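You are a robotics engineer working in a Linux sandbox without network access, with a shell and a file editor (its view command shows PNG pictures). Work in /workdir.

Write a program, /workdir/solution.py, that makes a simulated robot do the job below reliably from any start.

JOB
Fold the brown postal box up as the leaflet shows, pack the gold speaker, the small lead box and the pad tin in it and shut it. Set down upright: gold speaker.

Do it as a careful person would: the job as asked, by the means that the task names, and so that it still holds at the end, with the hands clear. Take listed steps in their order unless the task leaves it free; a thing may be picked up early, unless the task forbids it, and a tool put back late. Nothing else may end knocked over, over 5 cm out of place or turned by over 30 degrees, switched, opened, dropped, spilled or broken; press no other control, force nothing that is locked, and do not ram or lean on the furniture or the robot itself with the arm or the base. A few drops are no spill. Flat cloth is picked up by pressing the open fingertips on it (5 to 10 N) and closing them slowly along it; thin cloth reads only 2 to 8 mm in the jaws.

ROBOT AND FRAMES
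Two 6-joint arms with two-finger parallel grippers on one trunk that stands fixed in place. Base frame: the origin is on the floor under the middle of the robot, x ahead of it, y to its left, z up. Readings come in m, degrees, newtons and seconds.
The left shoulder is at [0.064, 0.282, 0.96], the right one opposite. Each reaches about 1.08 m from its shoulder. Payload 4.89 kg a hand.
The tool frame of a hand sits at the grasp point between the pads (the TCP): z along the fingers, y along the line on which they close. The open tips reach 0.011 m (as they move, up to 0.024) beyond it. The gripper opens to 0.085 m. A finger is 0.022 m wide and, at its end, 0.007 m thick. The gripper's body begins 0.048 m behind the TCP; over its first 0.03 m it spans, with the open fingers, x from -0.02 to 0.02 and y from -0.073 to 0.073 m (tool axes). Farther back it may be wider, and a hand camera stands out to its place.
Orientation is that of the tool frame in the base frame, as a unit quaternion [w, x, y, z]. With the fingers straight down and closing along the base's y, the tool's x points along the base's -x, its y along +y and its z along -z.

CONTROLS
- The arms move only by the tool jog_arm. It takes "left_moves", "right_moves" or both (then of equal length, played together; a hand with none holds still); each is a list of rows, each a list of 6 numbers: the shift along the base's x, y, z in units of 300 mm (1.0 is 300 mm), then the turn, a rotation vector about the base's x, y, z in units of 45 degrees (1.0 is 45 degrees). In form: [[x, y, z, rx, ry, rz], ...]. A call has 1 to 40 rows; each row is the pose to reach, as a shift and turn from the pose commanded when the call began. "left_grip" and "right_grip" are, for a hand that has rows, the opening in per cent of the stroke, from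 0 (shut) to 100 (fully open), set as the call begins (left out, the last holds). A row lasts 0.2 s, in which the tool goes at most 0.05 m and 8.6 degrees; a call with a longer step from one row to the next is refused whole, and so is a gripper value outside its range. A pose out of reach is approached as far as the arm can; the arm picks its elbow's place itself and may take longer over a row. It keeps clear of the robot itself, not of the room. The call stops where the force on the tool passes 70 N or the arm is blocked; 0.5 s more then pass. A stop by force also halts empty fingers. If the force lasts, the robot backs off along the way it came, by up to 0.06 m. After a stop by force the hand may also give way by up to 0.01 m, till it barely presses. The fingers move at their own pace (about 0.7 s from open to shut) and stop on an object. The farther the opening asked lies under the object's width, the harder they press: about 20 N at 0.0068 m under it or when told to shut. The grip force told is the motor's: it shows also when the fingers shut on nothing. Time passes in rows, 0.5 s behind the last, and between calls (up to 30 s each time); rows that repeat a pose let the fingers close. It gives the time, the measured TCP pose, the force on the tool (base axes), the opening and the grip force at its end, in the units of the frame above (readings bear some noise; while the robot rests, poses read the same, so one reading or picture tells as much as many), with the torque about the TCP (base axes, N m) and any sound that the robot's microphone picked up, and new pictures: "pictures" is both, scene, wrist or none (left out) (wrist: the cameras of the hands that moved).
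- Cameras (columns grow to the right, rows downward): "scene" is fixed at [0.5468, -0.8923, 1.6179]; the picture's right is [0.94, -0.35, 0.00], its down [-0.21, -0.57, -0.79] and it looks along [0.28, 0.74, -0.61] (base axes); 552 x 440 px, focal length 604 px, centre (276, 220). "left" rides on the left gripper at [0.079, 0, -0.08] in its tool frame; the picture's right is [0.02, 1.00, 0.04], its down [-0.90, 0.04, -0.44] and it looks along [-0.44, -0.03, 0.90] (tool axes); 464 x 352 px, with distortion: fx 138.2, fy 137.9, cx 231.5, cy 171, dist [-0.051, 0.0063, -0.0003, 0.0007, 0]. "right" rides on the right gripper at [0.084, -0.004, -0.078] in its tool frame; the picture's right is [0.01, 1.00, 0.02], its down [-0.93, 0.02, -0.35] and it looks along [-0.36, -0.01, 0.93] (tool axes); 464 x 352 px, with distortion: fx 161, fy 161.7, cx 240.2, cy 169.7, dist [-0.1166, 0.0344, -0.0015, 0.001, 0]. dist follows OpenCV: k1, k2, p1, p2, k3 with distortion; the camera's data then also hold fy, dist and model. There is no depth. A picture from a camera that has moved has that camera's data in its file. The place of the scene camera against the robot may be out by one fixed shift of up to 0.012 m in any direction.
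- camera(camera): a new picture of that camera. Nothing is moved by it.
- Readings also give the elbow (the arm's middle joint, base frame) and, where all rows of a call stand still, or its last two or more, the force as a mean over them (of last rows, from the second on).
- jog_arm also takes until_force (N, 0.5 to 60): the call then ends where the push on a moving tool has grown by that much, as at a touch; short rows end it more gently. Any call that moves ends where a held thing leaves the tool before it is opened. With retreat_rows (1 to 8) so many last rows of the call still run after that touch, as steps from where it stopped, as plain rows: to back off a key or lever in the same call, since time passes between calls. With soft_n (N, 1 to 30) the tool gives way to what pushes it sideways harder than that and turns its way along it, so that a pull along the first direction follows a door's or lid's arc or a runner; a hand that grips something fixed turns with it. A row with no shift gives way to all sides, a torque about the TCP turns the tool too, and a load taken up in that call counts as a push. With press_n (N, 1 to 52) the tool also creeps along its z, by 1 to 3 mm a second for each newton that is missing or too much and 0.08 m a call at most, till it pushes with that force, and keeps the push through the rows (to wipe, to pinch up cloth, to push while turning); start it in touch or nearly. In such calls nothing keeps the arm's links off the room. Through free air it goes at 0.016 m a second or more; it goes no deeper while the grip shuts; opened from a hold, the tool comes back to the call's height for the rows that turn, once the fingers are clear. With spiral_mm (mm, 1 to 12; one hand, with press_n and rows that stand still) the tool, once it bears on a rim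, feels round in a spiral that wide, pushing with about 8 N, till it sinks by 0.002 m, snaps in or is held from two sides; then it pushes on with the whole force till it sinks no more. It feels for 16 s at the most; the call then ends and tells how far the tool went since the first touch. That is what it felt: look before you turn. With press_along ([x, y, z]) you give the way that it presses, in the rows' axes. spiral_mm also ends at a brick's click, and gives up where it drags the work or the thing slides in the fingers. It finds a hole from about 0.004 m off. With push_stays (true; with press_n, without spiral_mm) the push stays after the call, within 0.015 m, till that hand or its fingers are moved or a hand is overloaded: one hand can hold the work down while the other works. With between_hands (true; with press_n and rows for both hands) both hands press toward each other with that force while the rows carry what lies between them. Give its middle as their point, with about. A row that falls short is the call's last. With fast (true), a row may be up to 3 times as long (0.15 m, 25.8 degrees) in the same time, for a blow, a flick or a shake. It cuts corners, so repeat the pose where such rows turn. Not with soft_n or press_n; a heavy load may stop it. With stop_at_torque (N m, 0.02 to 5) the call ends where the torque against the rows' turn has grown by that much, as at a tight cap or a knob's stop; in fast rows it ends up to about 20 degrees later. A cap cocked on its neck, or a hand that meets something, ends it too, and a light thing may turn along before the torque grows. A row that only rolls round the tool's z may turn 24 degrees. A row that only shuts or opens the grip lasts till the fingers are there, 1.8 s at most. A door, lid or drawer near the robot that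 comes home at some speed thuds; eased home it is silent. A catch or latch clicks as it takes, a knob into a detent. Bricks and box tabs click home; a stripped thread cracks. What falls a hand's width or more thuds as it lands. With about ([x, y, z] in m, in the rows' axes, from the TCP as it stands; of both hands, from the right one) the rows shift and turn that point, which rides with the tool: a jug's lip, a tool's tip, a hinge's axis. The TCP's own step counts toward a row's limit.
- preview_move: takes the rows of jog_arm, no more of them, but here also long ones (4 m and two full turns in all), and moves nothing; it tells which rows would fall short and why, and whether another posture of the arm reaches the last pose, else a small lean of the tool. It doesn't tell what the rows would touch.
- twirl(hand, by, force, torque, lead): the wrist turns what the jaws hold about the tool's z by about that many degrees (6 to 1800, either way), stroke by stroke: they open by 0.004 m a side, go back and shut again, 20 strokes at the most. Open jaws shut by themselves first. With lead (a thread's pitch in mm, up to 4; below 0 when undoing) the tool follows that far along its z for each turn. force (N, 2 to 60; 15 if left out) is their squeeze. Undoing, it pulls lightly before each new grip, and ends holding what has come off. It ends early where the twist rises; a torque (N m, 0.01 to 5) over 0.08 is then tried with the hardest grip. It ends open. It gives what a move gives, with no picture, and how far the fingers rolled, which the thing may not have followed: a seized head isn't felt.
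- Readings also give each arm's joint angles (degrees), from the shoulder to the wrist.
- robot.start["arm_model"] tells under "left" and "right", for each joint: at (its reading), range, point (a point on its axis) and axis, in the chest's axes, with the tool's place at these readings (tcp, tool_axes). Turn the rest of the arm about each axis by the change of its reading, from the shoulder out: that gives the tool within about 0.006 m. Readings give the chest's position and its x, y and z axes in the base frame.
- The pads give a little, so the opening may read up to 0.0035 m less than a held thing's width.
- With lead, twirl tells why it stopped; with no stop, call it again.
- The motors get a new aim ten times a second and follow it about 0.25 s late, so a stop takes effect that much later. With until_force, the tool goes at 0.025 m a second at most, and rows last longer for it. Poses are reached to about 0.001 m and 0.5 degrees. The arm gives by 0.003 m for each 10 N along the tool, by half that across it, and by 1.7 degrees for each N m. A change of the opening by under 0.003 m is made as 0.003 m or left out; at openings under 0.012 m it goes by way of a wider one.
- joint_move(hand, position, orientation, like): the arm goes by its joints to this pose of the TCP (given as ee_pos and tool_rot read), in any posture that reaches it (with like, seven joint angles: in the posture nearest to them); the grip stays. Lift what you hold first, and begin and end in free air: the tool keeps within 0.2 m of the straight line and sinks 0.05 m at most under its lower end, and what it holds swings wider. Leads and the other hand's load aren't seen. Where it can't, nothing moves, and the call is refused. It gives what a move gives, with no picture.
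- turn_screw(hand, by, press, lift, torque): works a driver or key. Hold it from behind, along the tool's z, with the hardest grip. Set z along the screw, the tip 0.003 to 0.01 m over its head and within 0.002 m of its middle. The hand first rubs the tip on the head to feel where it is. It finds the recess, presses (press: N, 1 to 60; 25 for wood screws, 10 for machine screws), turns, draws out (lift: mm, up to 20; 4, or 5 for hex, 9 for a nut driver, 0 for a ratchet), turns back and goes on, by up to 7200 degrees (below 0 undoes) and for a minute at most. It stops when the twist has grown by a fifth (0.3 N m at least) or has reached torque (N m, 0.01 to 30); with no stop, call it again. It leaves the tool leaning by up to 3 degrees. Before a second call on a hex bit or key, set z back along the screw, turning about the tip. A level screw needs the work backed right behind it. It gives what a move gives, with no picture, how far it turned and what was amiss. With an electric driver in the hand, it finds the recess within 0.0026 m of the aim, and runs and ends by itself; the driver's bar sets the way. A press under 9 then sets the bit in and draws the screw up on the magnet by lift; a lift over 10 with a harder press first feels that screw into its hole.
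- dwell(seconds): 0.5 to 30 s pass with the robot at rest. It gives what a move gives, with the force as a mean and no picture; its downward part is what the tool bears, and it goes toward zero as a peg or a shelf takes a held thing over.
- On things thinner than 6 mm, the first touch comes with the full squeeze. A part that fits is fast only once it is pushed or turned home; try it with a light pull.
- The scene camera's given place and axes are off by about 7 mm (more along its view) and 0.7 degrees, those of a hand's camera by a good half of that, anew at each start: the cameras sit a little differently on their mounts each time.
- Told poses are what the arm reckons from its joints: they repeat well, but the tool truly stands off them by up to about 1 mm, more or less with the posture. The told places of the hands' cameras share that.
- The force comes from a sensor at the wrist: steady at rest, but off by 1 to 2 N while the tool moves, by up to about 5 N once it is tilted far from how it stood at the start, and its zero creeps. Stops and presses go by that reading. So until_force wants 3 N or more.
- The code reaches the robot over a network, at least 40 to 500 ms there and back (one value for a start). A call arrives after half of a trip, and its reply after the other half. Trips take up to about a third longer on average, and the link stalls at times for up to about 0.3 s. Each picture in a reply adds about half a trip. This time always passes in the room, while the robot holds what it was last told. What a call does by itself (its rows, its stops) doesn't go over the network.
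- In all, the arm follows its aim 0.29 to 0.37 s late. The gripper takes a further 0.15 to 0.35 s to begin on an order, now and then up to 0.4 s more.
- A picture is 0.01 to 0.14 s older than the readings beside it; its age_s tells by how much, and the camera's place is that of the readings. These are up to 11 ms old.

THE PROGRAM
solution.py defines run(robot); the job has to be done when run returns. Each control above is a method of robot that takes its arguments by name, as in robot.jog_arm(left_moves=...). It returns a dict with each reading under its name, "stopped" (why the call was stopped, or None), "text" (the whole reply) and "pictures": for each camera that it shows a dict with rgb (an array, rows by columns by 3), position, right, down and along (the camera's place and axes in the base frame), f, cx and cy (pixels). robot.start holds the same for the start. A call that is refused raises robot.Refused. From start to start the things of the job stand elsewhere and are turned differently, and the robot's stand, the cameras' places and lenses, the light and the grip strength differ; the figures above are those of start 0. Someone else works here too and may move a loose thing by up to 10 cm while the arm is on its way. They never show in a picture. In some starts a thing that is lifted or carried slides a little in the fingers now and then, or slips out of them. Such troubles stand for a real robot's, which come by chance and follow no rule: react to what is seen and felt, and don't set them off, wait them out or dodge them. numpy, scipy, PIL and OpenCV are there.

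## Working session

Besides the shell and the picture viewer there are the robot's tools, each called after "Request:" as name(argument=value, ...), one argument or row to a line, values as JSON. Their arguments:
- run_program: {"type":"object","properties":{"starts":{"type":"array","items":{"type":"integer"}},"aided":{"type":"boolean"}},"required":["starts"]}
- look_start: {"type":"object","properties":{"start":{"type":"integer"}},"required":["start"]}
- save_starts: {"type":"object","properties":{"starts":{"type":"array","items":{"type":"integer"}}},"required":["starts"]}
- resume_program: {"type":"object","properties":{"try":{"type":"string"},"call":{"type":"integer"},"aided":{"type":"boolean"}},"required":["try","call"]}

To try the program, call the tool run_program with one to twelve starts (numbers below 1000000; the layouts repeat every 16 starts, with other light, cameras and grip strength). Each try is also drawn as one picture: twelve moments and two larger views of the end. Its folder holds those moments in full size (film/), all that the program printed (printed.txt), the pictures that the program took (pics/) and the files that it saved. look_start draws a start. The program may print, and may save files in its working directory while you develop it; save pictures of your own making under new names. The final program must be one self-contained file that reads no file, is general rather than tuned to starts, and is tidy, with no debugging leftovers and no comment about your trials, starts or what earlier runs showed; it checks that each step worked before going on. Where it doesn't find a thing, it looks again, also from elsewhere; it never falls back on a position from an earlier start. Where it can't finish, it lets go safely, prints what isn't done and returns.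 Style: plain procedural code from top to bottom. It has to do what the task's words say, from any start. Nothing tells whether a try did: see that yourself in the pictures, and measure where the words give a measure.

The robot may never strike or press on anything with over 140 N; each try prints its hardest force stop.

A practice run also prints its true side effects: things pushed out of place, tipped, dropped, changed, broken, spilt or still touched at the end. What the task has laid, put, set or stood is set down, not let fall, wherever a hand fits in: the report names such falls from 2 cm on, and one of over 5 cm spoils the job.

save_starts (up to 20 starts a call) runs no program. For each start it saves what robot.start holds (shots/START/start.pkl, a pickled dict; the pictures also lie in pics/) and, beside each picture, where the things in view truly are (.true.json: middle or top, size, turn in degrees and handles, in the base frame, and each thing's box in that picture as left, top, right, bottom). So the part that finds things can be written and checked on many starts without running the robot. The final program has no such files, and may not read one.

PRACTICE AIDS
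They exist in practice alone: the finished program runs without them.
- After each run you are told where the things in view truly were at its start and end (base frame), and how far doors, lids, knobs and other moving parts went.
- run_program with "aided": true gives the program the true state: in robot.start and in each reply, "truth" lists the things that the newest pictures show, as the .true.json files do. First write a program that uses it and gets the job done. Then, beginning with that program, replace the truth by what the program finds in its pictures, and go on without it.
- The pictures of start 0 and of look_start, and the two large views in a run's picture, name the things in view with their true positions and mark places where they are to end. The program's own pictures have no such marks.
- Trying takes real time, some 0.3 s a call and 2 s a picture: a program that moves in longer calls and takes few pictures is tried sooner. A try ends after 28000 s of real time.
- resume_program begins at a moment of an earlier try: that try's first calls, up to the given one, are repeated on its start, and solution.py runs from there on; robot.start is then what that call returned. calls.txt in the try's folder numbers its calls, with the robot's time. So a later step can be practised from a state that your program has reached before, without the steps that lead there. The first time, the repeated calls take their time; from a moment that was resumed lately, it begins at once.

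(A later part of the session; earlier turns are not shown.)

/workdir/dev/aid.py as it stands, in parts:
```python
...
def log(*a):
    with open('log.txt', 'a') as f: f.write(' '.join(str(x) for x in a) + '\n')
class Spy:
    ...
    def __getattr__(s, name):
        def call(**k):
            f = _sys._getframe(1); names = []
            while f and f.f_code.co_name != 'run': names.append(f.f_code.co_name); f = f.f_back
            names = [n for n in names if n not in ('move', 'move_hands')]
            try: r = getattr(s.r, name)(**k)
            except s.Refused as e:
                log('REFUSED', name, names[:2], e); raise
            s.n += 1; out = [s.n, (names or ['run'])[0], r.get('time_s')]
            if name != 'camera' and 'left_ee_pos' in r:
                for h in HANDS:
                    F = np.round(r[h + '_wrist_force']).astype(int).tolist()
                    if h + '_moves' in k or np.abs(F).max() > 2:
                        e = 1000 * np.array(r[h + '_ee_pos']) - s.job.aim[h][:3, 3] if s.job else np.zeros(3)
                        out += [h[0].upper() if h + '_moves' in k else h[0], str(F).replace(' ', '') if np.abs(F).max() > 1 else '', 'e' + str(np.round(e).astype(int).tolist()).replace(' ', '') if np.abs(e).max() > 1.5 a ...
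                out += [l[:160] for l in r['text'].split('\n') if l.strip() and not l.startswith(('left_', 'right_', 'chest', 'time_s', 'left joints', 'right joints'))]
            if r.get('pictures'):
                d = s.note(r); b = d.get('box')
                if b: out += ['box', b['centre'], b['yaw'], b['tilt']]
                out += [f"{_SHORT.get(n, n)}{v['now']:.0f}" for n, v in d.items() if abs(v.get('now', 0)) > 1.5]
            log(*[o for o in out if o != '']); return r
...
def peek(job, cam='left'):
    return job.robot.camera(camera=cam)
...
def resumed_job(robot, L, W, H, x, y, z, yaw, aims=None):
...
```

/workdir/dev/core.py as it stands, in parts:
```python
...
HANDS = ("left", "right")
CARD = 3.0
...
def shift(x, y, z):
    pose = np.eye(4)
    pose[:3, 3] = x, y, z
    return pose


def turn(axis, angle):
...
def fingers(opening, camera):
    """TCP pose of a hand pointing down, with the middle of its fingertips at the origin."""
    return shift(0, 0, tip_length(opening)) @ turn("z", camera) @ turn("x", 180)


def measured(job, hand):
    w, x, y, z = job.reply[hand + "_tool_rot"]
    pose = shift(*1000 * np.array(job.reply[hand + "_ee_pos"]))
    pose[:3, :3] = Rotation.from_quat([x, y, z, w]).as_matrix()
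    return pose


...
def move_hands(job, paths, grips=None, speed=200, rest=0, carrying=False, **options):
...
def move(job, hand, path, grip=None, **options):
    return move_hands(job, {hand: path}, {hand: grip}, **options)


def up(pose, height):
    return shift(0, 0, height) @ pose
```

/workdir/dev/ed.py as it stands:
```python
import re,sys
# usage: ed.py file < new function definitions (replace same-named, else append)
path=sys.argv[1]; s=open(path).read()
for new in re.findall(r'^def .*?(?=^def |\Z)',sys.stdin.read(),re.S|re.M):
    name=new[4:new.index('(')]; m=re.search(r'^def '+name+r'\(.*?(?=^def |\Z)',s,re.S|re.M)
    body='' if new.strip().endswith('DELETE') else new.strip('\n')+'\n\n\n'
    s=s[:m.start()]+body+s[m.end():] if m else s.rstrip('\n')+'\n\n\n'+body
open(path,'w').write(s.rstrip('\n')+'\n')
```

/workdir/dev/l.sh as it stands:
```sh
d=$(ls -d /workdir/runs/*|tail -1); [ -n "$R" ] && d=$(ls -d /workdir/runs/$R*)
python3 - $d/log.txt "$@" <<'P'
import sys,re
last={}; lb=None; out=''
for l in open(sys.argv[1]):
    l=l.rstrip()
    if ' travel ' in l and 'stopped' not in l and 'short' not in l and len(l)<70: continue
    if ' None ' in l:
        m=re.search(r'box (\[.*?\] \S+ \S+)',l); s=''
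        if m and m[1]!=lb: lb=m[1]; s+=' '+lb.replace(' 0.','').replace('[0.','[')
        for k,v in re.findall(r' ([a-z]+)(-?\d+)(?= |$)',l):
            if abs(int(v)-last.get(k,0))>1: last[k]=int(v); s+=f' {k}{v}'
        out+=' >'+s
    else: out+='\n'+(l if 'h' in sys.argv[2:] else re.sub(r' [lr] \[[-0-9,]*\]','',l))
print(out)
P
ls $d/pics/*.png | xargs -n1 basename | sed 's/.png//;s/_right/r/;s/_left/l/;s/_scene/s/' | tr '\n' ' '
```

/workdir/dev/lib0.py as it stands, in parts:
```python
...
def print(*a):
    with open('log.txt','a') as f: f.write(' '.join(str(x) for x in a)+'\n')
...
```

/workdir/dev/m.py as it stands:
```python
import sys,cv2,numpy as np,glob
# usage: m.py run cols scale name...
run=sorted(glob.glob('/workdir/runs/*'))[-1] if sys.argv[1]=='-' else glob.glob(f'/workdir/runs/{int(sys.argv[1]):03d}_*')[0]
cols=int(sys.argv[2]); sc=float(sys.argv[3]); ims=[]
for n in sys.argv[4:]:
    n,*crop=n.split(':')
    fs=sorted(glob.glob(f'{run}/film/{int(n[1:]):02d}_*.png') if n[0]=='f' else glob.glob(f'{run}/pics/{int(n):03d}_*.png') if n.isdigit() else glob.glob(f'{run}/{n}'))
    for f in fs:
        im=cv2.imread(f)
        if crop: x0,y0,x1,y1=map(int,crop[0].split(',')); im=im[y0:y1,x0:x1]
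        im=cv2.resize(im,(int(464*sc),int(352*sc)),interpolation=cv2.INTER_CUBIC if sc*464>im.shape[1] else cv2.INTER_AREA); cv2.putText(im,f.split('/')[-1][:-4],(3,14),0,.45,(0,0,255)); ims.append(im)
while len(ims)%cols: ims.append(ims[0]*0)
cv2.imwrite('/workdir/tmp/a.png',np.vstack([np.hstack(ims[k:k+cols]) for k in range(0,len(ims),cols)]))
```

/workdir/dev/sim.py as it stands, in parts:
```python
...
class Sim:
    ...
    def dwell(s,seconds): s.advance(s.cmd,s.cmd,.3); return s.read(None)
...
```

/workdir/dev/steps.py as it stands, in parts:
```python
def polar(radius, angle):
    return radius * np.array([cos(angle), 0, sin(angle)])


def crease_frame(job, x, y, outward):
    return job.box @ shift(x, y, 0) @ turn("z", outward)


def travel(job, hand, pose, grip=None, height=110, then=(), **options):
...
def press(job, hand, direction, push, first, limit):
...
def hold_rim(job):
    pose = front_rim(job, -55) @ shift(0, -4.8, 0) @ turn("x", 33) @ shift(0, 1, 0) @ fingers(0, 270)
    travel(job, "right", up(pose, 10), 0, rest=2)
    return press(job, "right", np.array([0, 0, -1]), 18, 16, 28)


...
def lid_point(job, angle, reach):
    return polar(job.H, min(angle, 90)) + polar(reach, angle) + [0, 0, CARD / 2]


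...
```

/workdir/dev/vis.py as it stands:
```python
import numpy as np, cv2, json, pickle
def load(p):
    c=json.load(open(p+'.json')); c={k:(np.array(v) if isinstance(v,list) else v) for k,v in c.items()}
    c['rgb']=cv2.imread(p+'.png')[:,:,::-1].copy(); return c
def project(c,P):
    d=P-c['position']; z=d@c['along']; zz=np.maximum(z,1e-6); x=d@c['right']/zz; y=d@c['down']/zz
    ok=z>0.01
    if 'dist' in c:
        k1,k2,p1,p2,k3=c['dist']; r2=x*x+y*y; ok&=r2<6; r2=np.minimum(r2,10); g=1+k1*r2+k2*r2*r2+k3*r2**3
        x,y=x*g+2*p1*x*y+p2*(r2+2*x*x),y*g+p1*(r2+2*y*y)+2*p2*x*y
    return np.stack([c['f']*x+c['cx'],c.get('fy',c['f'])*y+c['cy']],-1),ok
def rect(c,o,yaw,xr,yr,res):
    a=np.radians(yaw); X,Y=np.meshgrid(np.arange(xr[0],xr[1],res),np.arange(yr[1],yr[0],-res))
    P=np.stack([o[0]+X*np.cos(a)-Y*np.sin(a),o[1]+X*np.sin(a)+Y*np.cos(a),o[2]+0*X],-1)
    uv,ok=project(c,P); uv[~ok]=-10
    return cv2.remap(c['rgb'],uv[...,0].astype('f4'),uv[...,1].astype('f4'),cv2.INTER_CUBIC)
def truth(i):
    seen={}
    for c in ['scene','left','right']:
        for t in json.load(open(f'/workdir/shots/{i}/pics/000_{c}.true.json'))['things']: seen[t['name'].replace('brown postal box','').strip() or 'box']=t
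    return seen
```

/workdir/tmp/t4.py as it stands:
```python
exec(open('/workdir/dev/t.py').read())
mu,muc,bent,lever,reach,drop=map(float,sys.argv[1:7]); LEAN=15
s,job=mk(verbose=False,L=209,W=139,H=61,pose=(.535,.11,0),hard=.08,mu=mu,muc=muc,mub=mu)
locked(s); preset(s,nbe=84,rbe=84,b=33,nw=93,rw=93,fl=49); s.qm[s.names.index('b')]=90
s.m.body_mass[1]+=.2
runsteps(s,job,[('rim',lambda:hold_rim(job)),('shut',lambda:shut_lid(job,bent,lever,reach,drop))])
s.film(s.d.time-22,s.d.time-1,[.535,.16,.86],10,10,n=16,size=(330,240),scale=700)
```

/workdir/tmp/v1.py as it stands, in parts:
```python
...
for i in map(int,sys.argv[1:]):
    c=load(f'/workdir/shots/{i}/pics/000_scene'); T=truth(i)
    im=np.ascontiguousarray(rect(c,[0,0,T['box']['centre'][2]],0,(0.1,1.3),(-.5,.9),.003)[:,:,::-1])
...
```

```bash
cd /workdir && bash dev/l.sh h | tail -32
```

```text
5 lift_edge 312.6 L [-12,1,9] e[-3,0,2] r [2,1,22]
6 lift_edge 314.1 L r [1,1,23]
8 push_over 321.8 L [-4,0,13] e[1,0,4] r [3,0,22]
9 push_over 323.8 L r [3,0,22]
12 press 331.1 L [1,0,4] e[2,0,2] r [2,0,23]
13 lift_edge 332.3 L [2,-1,3] e[2,0,1] r [3,0,23]
14 press 333.9 L [12,0,0] e[5,1,1] r [-1,-1,23]
15 lift_edge 337.4 L [8,0,5] e[4,1,2] r [-1,-1,24]
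16 lift_edge 338.8 L r [-1,-1,24]
18 push_over 346.5 L [-1,-2,13] e[2,0,4] r [0,-1,23]
19 push_over 348.5 L r [-1,-1,23]
21 push_over 358.2 L [-6,5,31] e[2,4,10] r [0,-6,23]
22 push_over 360.2 L r [-1,-7,24] > [536,135,772] 1.0 32 b32 flap66 nbe84 rbe84 nw93 rw93 ns89 rs89 i98 t81
28 take_front 375.6 R e[-2,-2,0]
29 take_front 377.2 R e[-3,-1,0] o55.3
30 take_front 378.9 R e[-3,-2,-1] o30.5
31 take_front 380.4 R e[-3,-2,-1] o10.5
32 take_front 381.7 R e[-3,-2,0]
33 take_front 383.9 R e[-3,-2,0] o9.5 > [536,124,736] 1.0 0 i100 f90 rfe90 nfe90 flap47
35 run 386.3 R e[-3,-2,0] o30.0
38 press 393.4 R [-3,-3,8] e[-3,-2,4]
39 press 394.8 R [-5,-3,16] e[-3,-2,7]
42 shut_lid 406.6 L [1,4,2] e[1,2,0] r [-4,-3,15] > [536,123,736]0 0 l51 b90 rbe90 nbe90
44 shut_lid 410.8 R [0,-2,-1] e[-3,-2,0] > [536,12,735]0 0 l49
46 shut_lid 414.5 L [0,9,12] e[1,4,5] R [-2,-10,10] e[-1,-4,5] > [538,129,735] -3.0 0 l66 flap92
48 shut_lid 417.1 R [0,-2,-2] e[-3,-2,0] > [537,128,735] -4.0 0 l73 flap51
50 shut_lid 419.7 L [-3,2,13] e[1,2,5] > [538,126,735] -4.0 0 l86 flap36
52 press 421.4 L [-4,2,21] e[1,2,8]
53 press 422.9 L [-5,3,25] e[1,2,9] > flap23
55 shut_lid 428.3 L > [533,078,735] -6.0 0 l53 flap39 b63 rbe88 nbe88
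57 run 449.3 >
211l 223r 233l 235l 238l 240l 242l 245l 247l 250l 
```

```bash
cd /workdir && python3 dev/m.py 032 3 1.0 233 235 238 240 && ls runs/032*/film
```

```text
00_299s.png
01_316s.png
02_316s.png
03_334s.png
04_353s.png
05_372s.png
06_372s.png
07_393s.png
08_415s.png
09_449s.png
10_449s.png
11_450s.png
```

View /workdir/tmp/a.png

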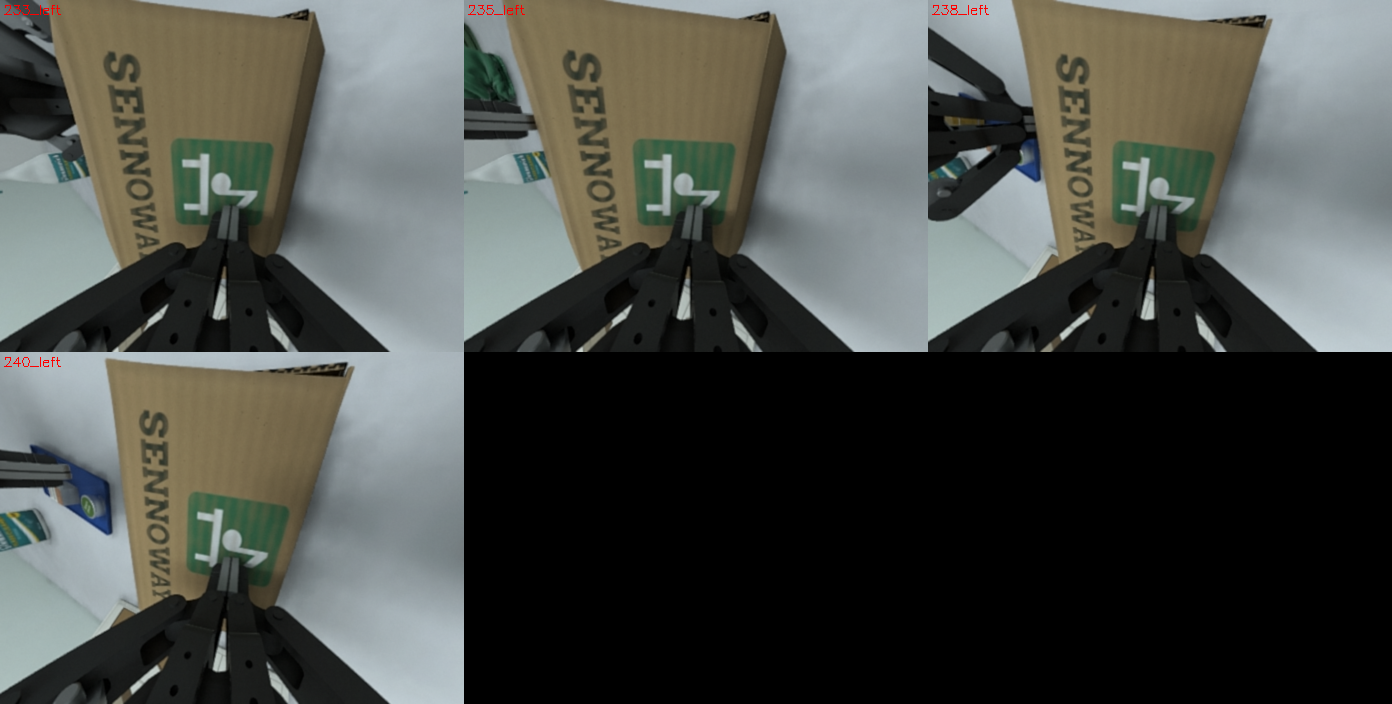

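```bash
cd /workdir && python3 dev/ed.py dev/steps.py <<'E'
def lid_pusher(job, angle, reach):
    lean = np.interp(angle, [110, 145, 180], [52, 30, 12])
    point = lid_point(job, angle, job.lid) + polar(CARD / 2, angle - 90) - polar(job.lid - reach, max(angle, 90 - lean))
    back = np.interp(angle + lean, [160, 200], [6, -5])
    return crease_frame(job, 0, job.W / 2, 90) @ shift(*point) @ turn("y", lean) @ shift(back, 0, 0) @ fingers(0, 90)


def flap_pusher(job, angle, flap):
    point = lid_point(job, angle, job.lid) + polar(job.flap - 16, angle + flap) + polar(CARD / 2, angle + flap - 90)
    return crease_frame(job, 0, job.W / 2, 90) @ shift(*point) @ turn("y", -10) @ shift(-11, 0, 0) @ fingers(0, 180)


def shut_lid(job, bent=110, lever=42):
    start = lid_pusher(job, 20, job.lid - 22)
    travel(job, "left", shift(*70 * job.box[:3, 1]) @ start, 0, height=200, then=[start])
    path = [lid_pusher(job, a, np.interp(a, [60, 115], [job.lid - 22, lever])) for a in np.linspace(25, 148, 22)]
    move(job, "left", path, speed=100)
    peek(job)
    start = flap_pusher(job, 143, 35)
    move(job, "right", [job.aim["right"] @ shift(0, 0, -20), job.aim["right"] @ shift(25, 0, -30), shift(*-25 * job.box[:3, 1]) @ start, start], speed=60)
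    move(job, "right", [flap_pusher(job, 143, f) for f in np.linspace(40, bent, 10)], speed=60, rest=1)
    peek(job)
    give = {hand: shift(*(job.aim[hand] - measured(job, hand))[:3, 3]) for hand in HANDS}
    log(give['left'][:3,3],give['right'][:3,3])
    angles = np.linspace(143, 162, 8)
    move_hands(job, {"left": [give["left"] @ lid_pusher(job, a + 3, lever) for a in angles], "right": [give["right"] @ flap_pusher(job, a, bent) for a in angles]}, speed=60, rest=1)
    peek(job)
    move(job, "right", [shift(*-15 * job.box[:3, 1]) @ job.aim["right"], job.aim["right"] @ shift(40, 0, -50)], speed=60)
    peek(job)
    move(job, "left", [lid_pusher(job, a, lever) for a in np.linspace(169, 186, 7)], speed=40)
    peek(job)
    press(job, "left", np.array([0, 0, -1]), 10, 4, 12)
    peek(job)
    move(job, "left", [up(job.aim["left"], 60)], speed=30, rest=10)
    peek(job)
E
sed -i 's/shut_lid(job,bent,lever,reach,drop)/shut_lid(job,bent,lever)/' tmp/t4.py
python3 tmp/t4.py 1 .5 110 42 38 0 | sed -f tmp/f.sed
grep -n "386.3\|394.8" runs/032*/calls.txt
cat > dev/e3.py <<'E'
def run(robot):
    job=resumed_job(robot,209,139,61,536,123.7,734,0.5)
    hold_rim(job); shut_lid(job); job.robot.dwell(seconds=20); peek(job)
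E
cat dev/core.py dev/steps.py dev/aid.py dev/e3.py > solution.py
```

```text
rim=True 5.7 [0, 0, 0] 0.0 0 b26 fl49 nbe85 rbe85 | F [0, 0, 0] [0, 2, 19]   
peek 13.7 [0, 0, 0] -0.0 0 b91 l54 fl49 nbe94 rbe94 | F [0, 5, 2] [0, -2, 15]   fl~leftfol fl~rights 
peek 19.7 [0, -1, 0] -0.1 0 b89 l56 fl108 | F [0, 6, 2] [0, -5, 2]   
[ 9.02027750e-08 -1.57825710e+00 -1.25021299e+00] [-6.07462880e-08 1.21689171e+00 -7.22307051e-01]
peek 21.8 [0, -1, 0] -0.1 0 b89 l74 fl111 | F [0, 6, 4] [0, -5, 3]   
peek 23.5 [0, -1, 0] -0.1 0 b90 l75 fl99 | F [0, 3, 3] [0, 0, 0]   i~fl 
peek 25.2 [0, -2, 0] -0.1 0 b91 l92 fl87 | F [0, 4, 5] [0, 0, 0]   i~fl l~nbe l~rbe 
peek 26.1 [0, -2, 0] -0.1 0 b90 l93 fl86 | F [0, 2, 14] [0, 0, 0]   fl~floor i~fl l~nbe l~rbe
peek 30.6 [0, -2, 0] -0.1 0 b89 l94 fl84 | F [0, 0, 0] [0, 0, 0]   fl~floor i~fl l~nbe l~rbe nw~nbe rw~rbe
shut 30.6 [0, -2, 0] -0.1 0 b89 l94 fl84 | F [0, 0, 0] [0, 0, 0] 
rim gap 253 knuckle~w3@2.6 | l el106-106 j6:2 j5:90 x0.54-0.56 z160 | r el102-120 j6:64 j5:60 x0.32-0.57 z79
shut gap 37 knuckle~w3@21.3 | l el109-127 j6:52 j5:39 x0.33-0.58 z42 | r el97-123 j6:69 j5:59 x0.31-0.60 z79
181:181 386.3 s jog_arm
185:185 394.8 s jog_arm
```

Request:
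resume_program(
  try="032_start13",
  call=181,
  aided=true,
)

```text
start 13: the program ran to its end; ended at 450 s after 23 calls; force stops 0; side effects: none; picture: runs/033_start13/film.png
truly, at the start (base frame, m): brown postal box middle [0.471, 0.124, 0.735], turned 1.0 degrees; gold speaker middle [0.519, -0.324, 0.762], turned 175.0 degrees; brown postal box inside top [0.471, 0.126, 0.737], turned 1.0 degrees; small lead box middle [0.567, -0.264, 0.752], turned 167.0 degrees; pad tin middle [0.578, -0.16, 0.749], turned 141.0 degrees; spray bottle middle [0.705, -0.524, 0.869], turned -171.0 degrees; order tray middle [0.559, -0.258, 0.739], turned 168.0 degrees; brown postal box right side middle [0.607, 0.126, 0.735], turned to -0.0 degrees (shut 90.0, open 0.0); brown postal box right front ear middle [0.608, 0.028, 0.735], turned to -0.0 degrees (shut 90.0, open 0.0); brown postal box front wall middle [0.473, 0.024, 0.735], turned to -0.0 degrees (shut 90.0, open 0.0); brown postal box right back ear middle [0.605, 0.222, 0.735], turned to 0.0 degrees (shut 90.0, open 0.0); brown postal box back wall middle [0.47, 0.225, 0.735], turned to -0.0 degrees (shut 90.0, open 0.0); brown postal box wall top middle [0.473, -0.01, 0.735], turned to 0.0 degrees (shut 90.0, open 0.0); brown postal box inner wall middle [0.474, -0.043, 0.735], turned to 0.0 degrees (shut 90.0, open 0.0); brown postal box left side middle [0.336, 0.122, 0.735], turned to -0.0 degrees (shut 90.0, open 0.0); brown postal box right lid wing middle [0.591, 0.325, 0.735], turned to 0.0 degrees (shut 90.0, open 0.0)
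truly, at the end (base frame, m): gold speaker middle [0.519, -0.324, 0.762], turned 175.0 degrees; small lead box middle [0.567, -0.264, 0.752], turned 167.0 degrees; pad tin middle [0.578, -0.16, 0.749], turned 141.0 degrees; brown postal box lid middle [0.535, 0.134, 0.793], turned to 94.3 degrees (shut 90.0, open 0.0); brown postal box wall top middle [0.535, 0.061, 0.797], turned to 79.6 degrees (shut 90.0, open 0.0); brown postal box front wall middle [0.535, 0.057, 0.766], turned to 89.6 degrees (shut 90.0, open 0.0); brown postal box inner wall middle [0.535, 0.065, 0.767], turned to 99.6 degrees (shut 90.0, open 0.0); brown postal box back wall middle [0.535, 0.198, 0.766], turned to 88.1 degrees (shut 90.0, open 0.0); brown postal box left lid wing middle [0.436, 0.132, 0.771], turned to 92.4 degrees (shut 90.0, open 0.0); brown postal box left side middle [0.43, 0.127, 0.766], turned to 89.6 degrees (shut 90.0, open 0.0); brown postal box right side middle [0.64, 0.127, 0.766], turned to 89.6 degrees (shut 90.0, open 0.0); order tray middle [0.559, -0.258, 0.739], turned 168.0 degrees; postal box leaflet middle [0.903, 0.044, 0.866], turned -82.0 degrees
truly, parts that move: brown postal box right side turns from 90 (shut) to 0 (open) degrees: -0 at the start, -0 to 89.6 on the way, 89.6 at the end; brown postal box right front ear turns from 90 (shut) to 0 (open) degrees: -0 at the start, -0 to -0 on the way, -0 at the end; brown postal box front wall turns from 90 (shut) to 0 (open) degrees: -0 at the start, -0 to 90.1 on the way, 89.6 at the end; brown postal box right back ear turns from 90 (shut) to 0 (open) degrees: 0 at the start, 0 to 90.1 on the way, 89.6 at the end; brown postal box back wall turns from 90 (shut) to 0 (open) degrees: -0 at the start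, -0 to 90.4 on the way, 88.1 at the end; brown postal box wall top turns from 90 (shut) to 0 (open) degrees: 0 at the start, 0 to 81.1 on the way, 79.6 at the end; brown postal box inner wall turns from 90 (shut) to 0 (open) degrees: 0 at the start, 0 to 99.6 on the way, 99.6 at the end; brown postal box left side turns from 90 (shut) to 0 (open) degrees: -0 at the start, -0 to 89.6 on the way, 89.6 at the end
```

```bash
cd /workdir && bash dev/l.sh h | tail -32
```

```text
3 press 393.4 R [-3,-3,9] e[0,0,5]
4 press 394.8 R [-5,-4,16] e[0,0,7]
7 shut_lid 405.8 L [0,5,2] r [-3,-4,16] > [536,123,736]0 0 l55 t80 flap46 f90 b90 nw93 nbe90 rbe90 ns89 rw93 rs89
9 shut_lid 410.3 R [0,-2,-1]
10 shut_lid 413.3 l [-1,4,2] R [1,-7,0] > [536,125,735]0 0 flap101 l60 b88
[ 0.38617247 -0.78006195 -1.55021299] [-0.46957406  1.21920697 -0.42230705]
12 shut_lid 416.3 L [-1,1,3] e[0,0,2] R [0,-3,0] > [536,129,735]0 0 flap95 l80
14 shut_lid 418.9 l [-1,0,3] R [0,-2,-1] >
16 shut_lid 421.4 L [-1,0,4] e[0,0,2] > [536,128,735]0 0 l94 flap86 i100
18 press 423.2 L [-3,0,13] e[0,0,5] >
20 shut_lid 428.6 L > [535,127,735]0 0
22 run 449.7 >
234l 237l 240l 242l 244l 246l 248l 251l 
```

```bash
cd /workdir; cp dev/steps.py dev/steps_v1.py; cat tmp/v1.py; python3 - <<'E'
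import sys; sys.path.insert(0,'dev')
from vis import *
ims=[]
for i in range(16):
    T=truth(i); c=load(f'shots/{i}/pics/000_scene'); z=T['box']['centre'][2]
    im=rect(c,(0,0,z),-90,(-.8,.7),(.1,1.45),.0036)
    cv2.putText(im,str(i),(5,20),0,.7,(255,0,0),2); ims.append(im)
cv2.imwrite('tmp/a.png',np.vstack([np.hstack(ims[k:k+4]) for k in range(0,16,4)])[:,:,::-1])
for i in range(32):
    T=truth(i); print(i,[(n,[round(v,2) for v in t['centre'][:2]]) for n,t in T.items() if not any(w in n for w in ('side','ear','wall','lid','box','tin','speaker','tray'))])
E
```

```text
import sys; sys.path.insert(0,'/workdir/dev')
from vis import *
ims=[]
for i in map(int,sys.argv[1:]):
    c=load(f'/workdir/shots/{i}/pics/000_scene'); T=truth(i)
    im=np.ascontiguousarray(rect(c,[0,0,T['box']['centre'][2]],0,(0.1,1.3),(-.5,.9),.003)[:,:,::-1])
    px=lambda x,y:(int((x-.1)/.003),int((.9-y)/.003))
    for x in np.arange(.2,1.3,.2): cv2.line(im,px(x,-.5),px(x,.9),(0,160,0),1); cv2.putText(im,f'{x:.1f}',px(x,-.48),0,.4,(0,0,255))
    for y in np.arange(-.4,.9,.2): cv2.line(im,px(.1,y),px(1.3,y),(0,160,0),1); cv2.putText(im,f'{y:.1f}',px(.1,y),0,.4,(0,0,255))
    for y in (-.42,.42): cv2.circle(im,px(.06,y),int(.925/.003),(0,0,255),1)
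    cv2.putText(im,str(i),(5,25),0,.9,(0,255,255),2); ims.append(im)
while len(ims)%3: ims.append(ims[0]*0)
cv2.imwrite('/workdir/tmp/a.png',np.vstack([np.hstack(ims[k:k+3]) for k in range(0,len(ims),3)]))
0 []
1 [('spray bottle', [0.52, -0.47])]
2 [('spray bottle', [0.59, -0.39])]
3 [('spray bottle', [0.84, -0.21])]
4 [('spray bottle', [0.69, -0.33])]
5 []
6 [('spray bottle', [0.8, -0.33])]
7 [('spray bottle', [0.94, -0.31])]
8 []
9 [('spray bottle', [0.83, -0.43])]
10 []
11 [('spray bottle', [0.61, -0.42])]
12 []
13 [('spray bottle', [0.7, -0.52])]
14 [('spray bottle', [0.88, -0.13])]
15 [('spray bottle', [0.83, -0.27])]
16 []
17 []
18 [('spray bottle', [0.59, -0.39])]
19 [('spray bottle', [0.84, -0.21])]
20 [('spray bottle', [0.69, -0.33])]
21 [('spray bottle', [0.89, -0.08])]
22 [('spray bottle', [0.8, -0.33])]
23 [('spray bottle', [0.94, -0.31])]
24 []
25 [('spray bottle', [0.83, -0.43])]
26 []
27 [('spray bottle', [0.61, -0.42])]
28 []
29 [('spray bottle', [0.7, -0.52])]
30 [('spray bottle', [0.88, -0.13])]
31 [('spray bottle', [0.83, -0.27])]
```

View /workdir/tmp/a.png

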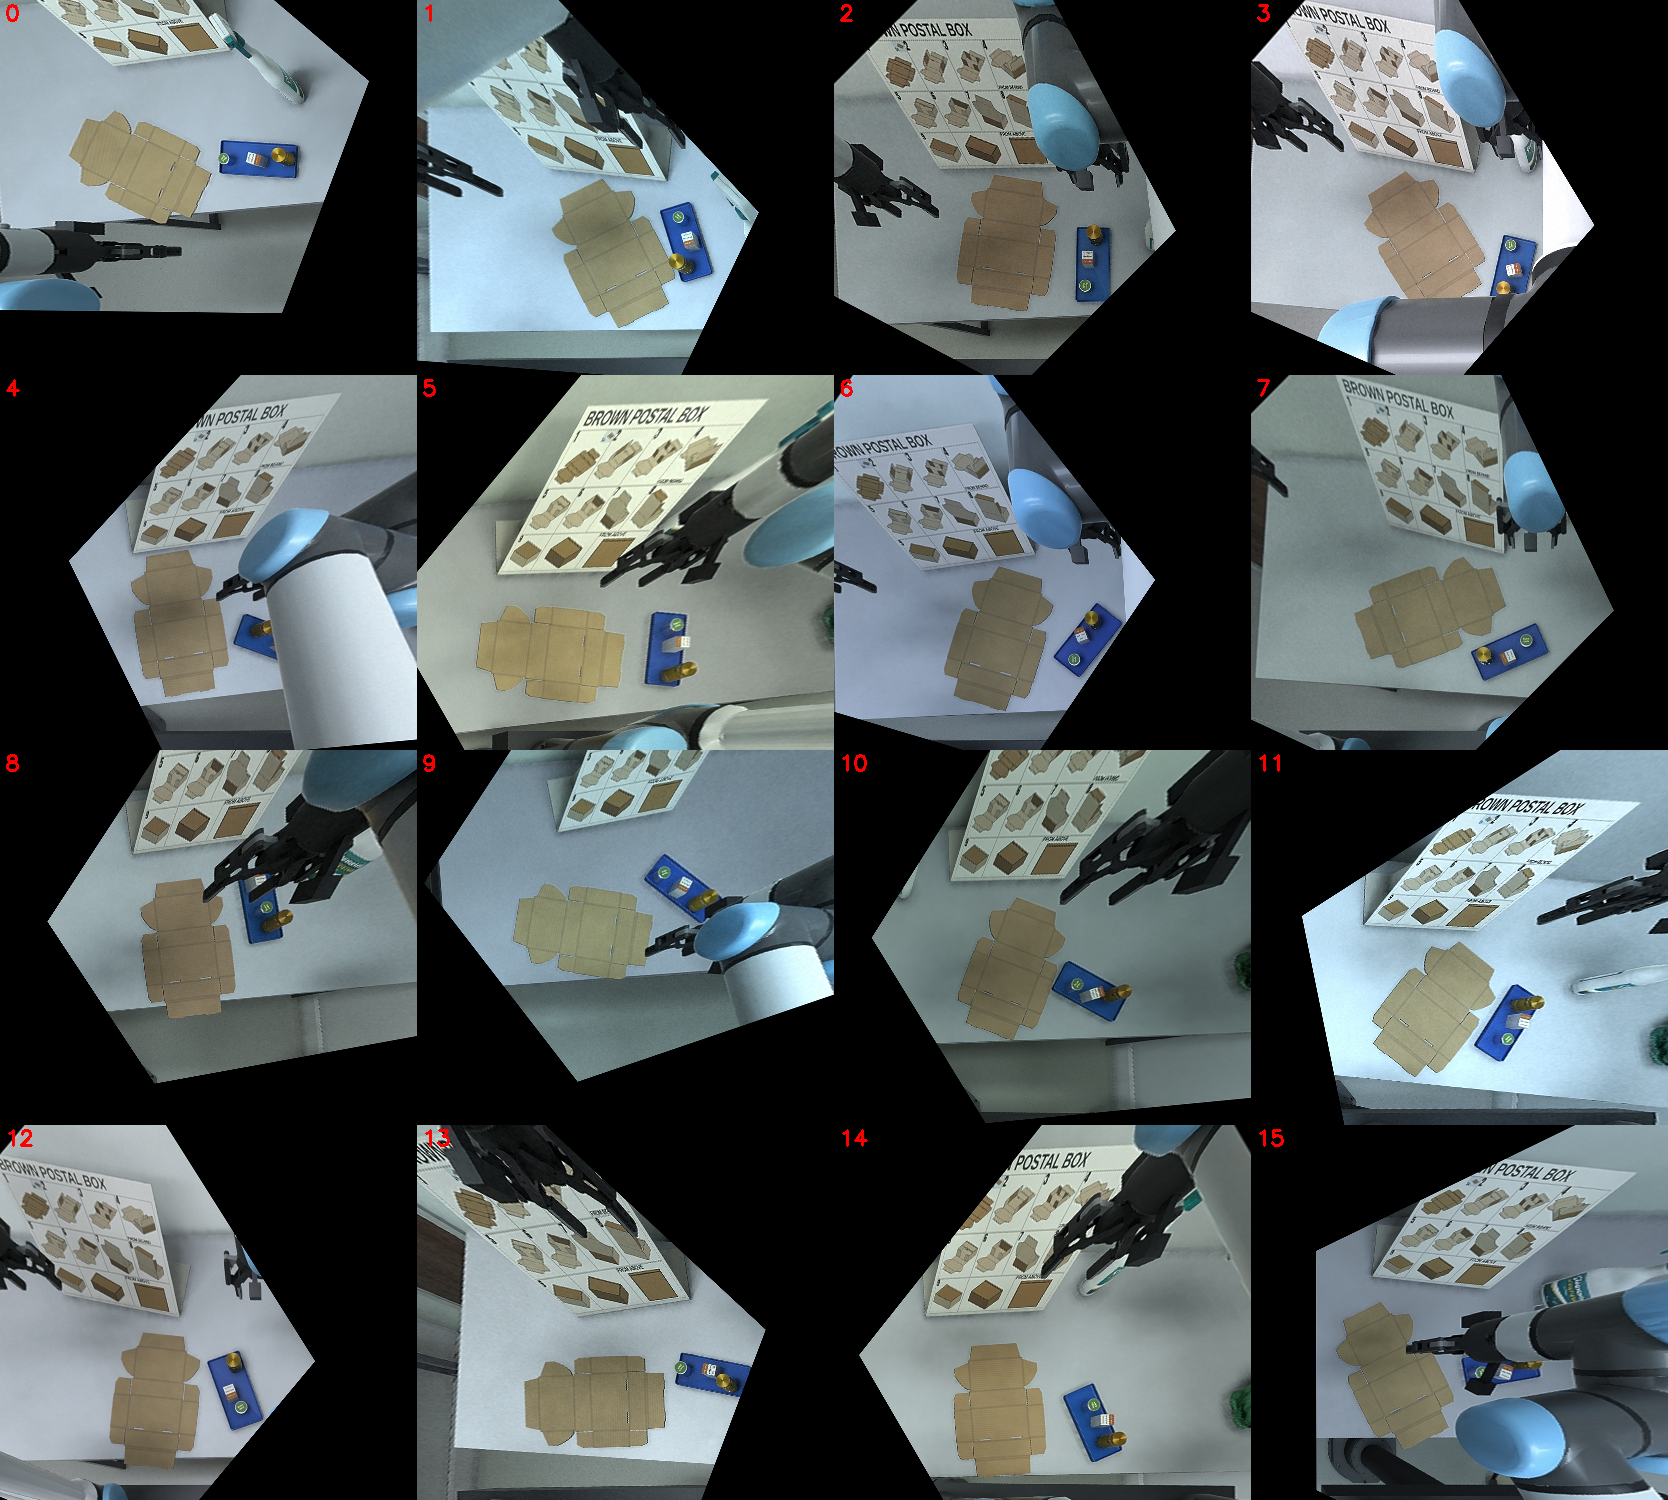

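```bash
cd /workdir && python3 - <<'E'
import sys; sys.path.insert(0,'dev')
from vis import *
ims=[]
for i in (0,1,4,5,7,10,14,15):
  for h in ('left','right'):
    T=truth(i); c=load(f'shots/{i}/pics/000_{h}'); z=T['box']['centre'][2]
    im=rect(c,(0,0,z),-90,(-.8,.6),(.05,1.3),.004)
    cv2.putText(im,str(i)+h[0],(5,20),0,.7,(255,0,0),2); ims.append(im)
cv2.imwrite('tmp/a.png',np.vstack([np.hstack(ims[k:k+4]) for k in range(0,16,4)])[:,:,::-1])
P=[];C=[]
for i in range(32):
    s=pickle.load(open(f'shots/{i}/start.pkl','rb')); P.append(s['left_ee_pos']+s['right_ee_pos'])
    from scipy.spatial.transform import Rotation as R
    row=[]
    for h in ('left','right'):
        c=s['pictures'][h]; q=s[h+'_tool_rot']; M=R.from_quat(q[1:]+q[:1]).as_matrix()
        row+=[c['f'],c['rgb'].shape[1],c['dist'][0],c['dist'][1],*(M.T@(np.array(c['position'])-s[h+'_ee_pos'])),*(M.T@np.array(c['along']))[:2],M[2,2],M[0,0]]
    C.append(row)
np.set_printoptions(precision=3,suppress=True,linewidth=200)
print(np.min(P,0),np.max(P,0)); print(np.min(C,0)); print(np.max(C,0)); print({k:v for k,v in c.items() if k!='rgb'})
E
```

```text
[ 0.473  0.104  0.973  0.511 -0.355  0.976] [ 0.71   0.446  1.077  0.702 -0.077  1.079]
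[128.8   464.     -0.125   0.006   0.075  -0.007  -0.086  -0.505  -0.069  -1.     -1.    121.4   464.     -0.126   0.002   0.075  -0.007  -0.083  -0.508  -0.07   -1.     -1.   ]
[171.7   464.     -0.049   0.045   0.088   0.005  -0.078  -0.353   0.068  -1.     -1.    197.3   464.     -0.054   0.044   0.088   0.006  -0.075  -0.355   0.069  -1.     -1.   ]
{'position': array([ 0.55 , -0.145,  1.108]), 'right': array([-0.002,  1.   , -0.   ]), 'down': array([0.906, 0.002, 0.423]), 'along': array([ 0.423,  0.001, -0.906]), 'f': 149.7, 'cx': 224.6, 'cy': 171.4, 'fy': 149.9, 'dist': array([-0.126,  0.017,  0.001, -0.   ,  0.   ]), 'model': 'radial', 'age_s': 0.044}
```

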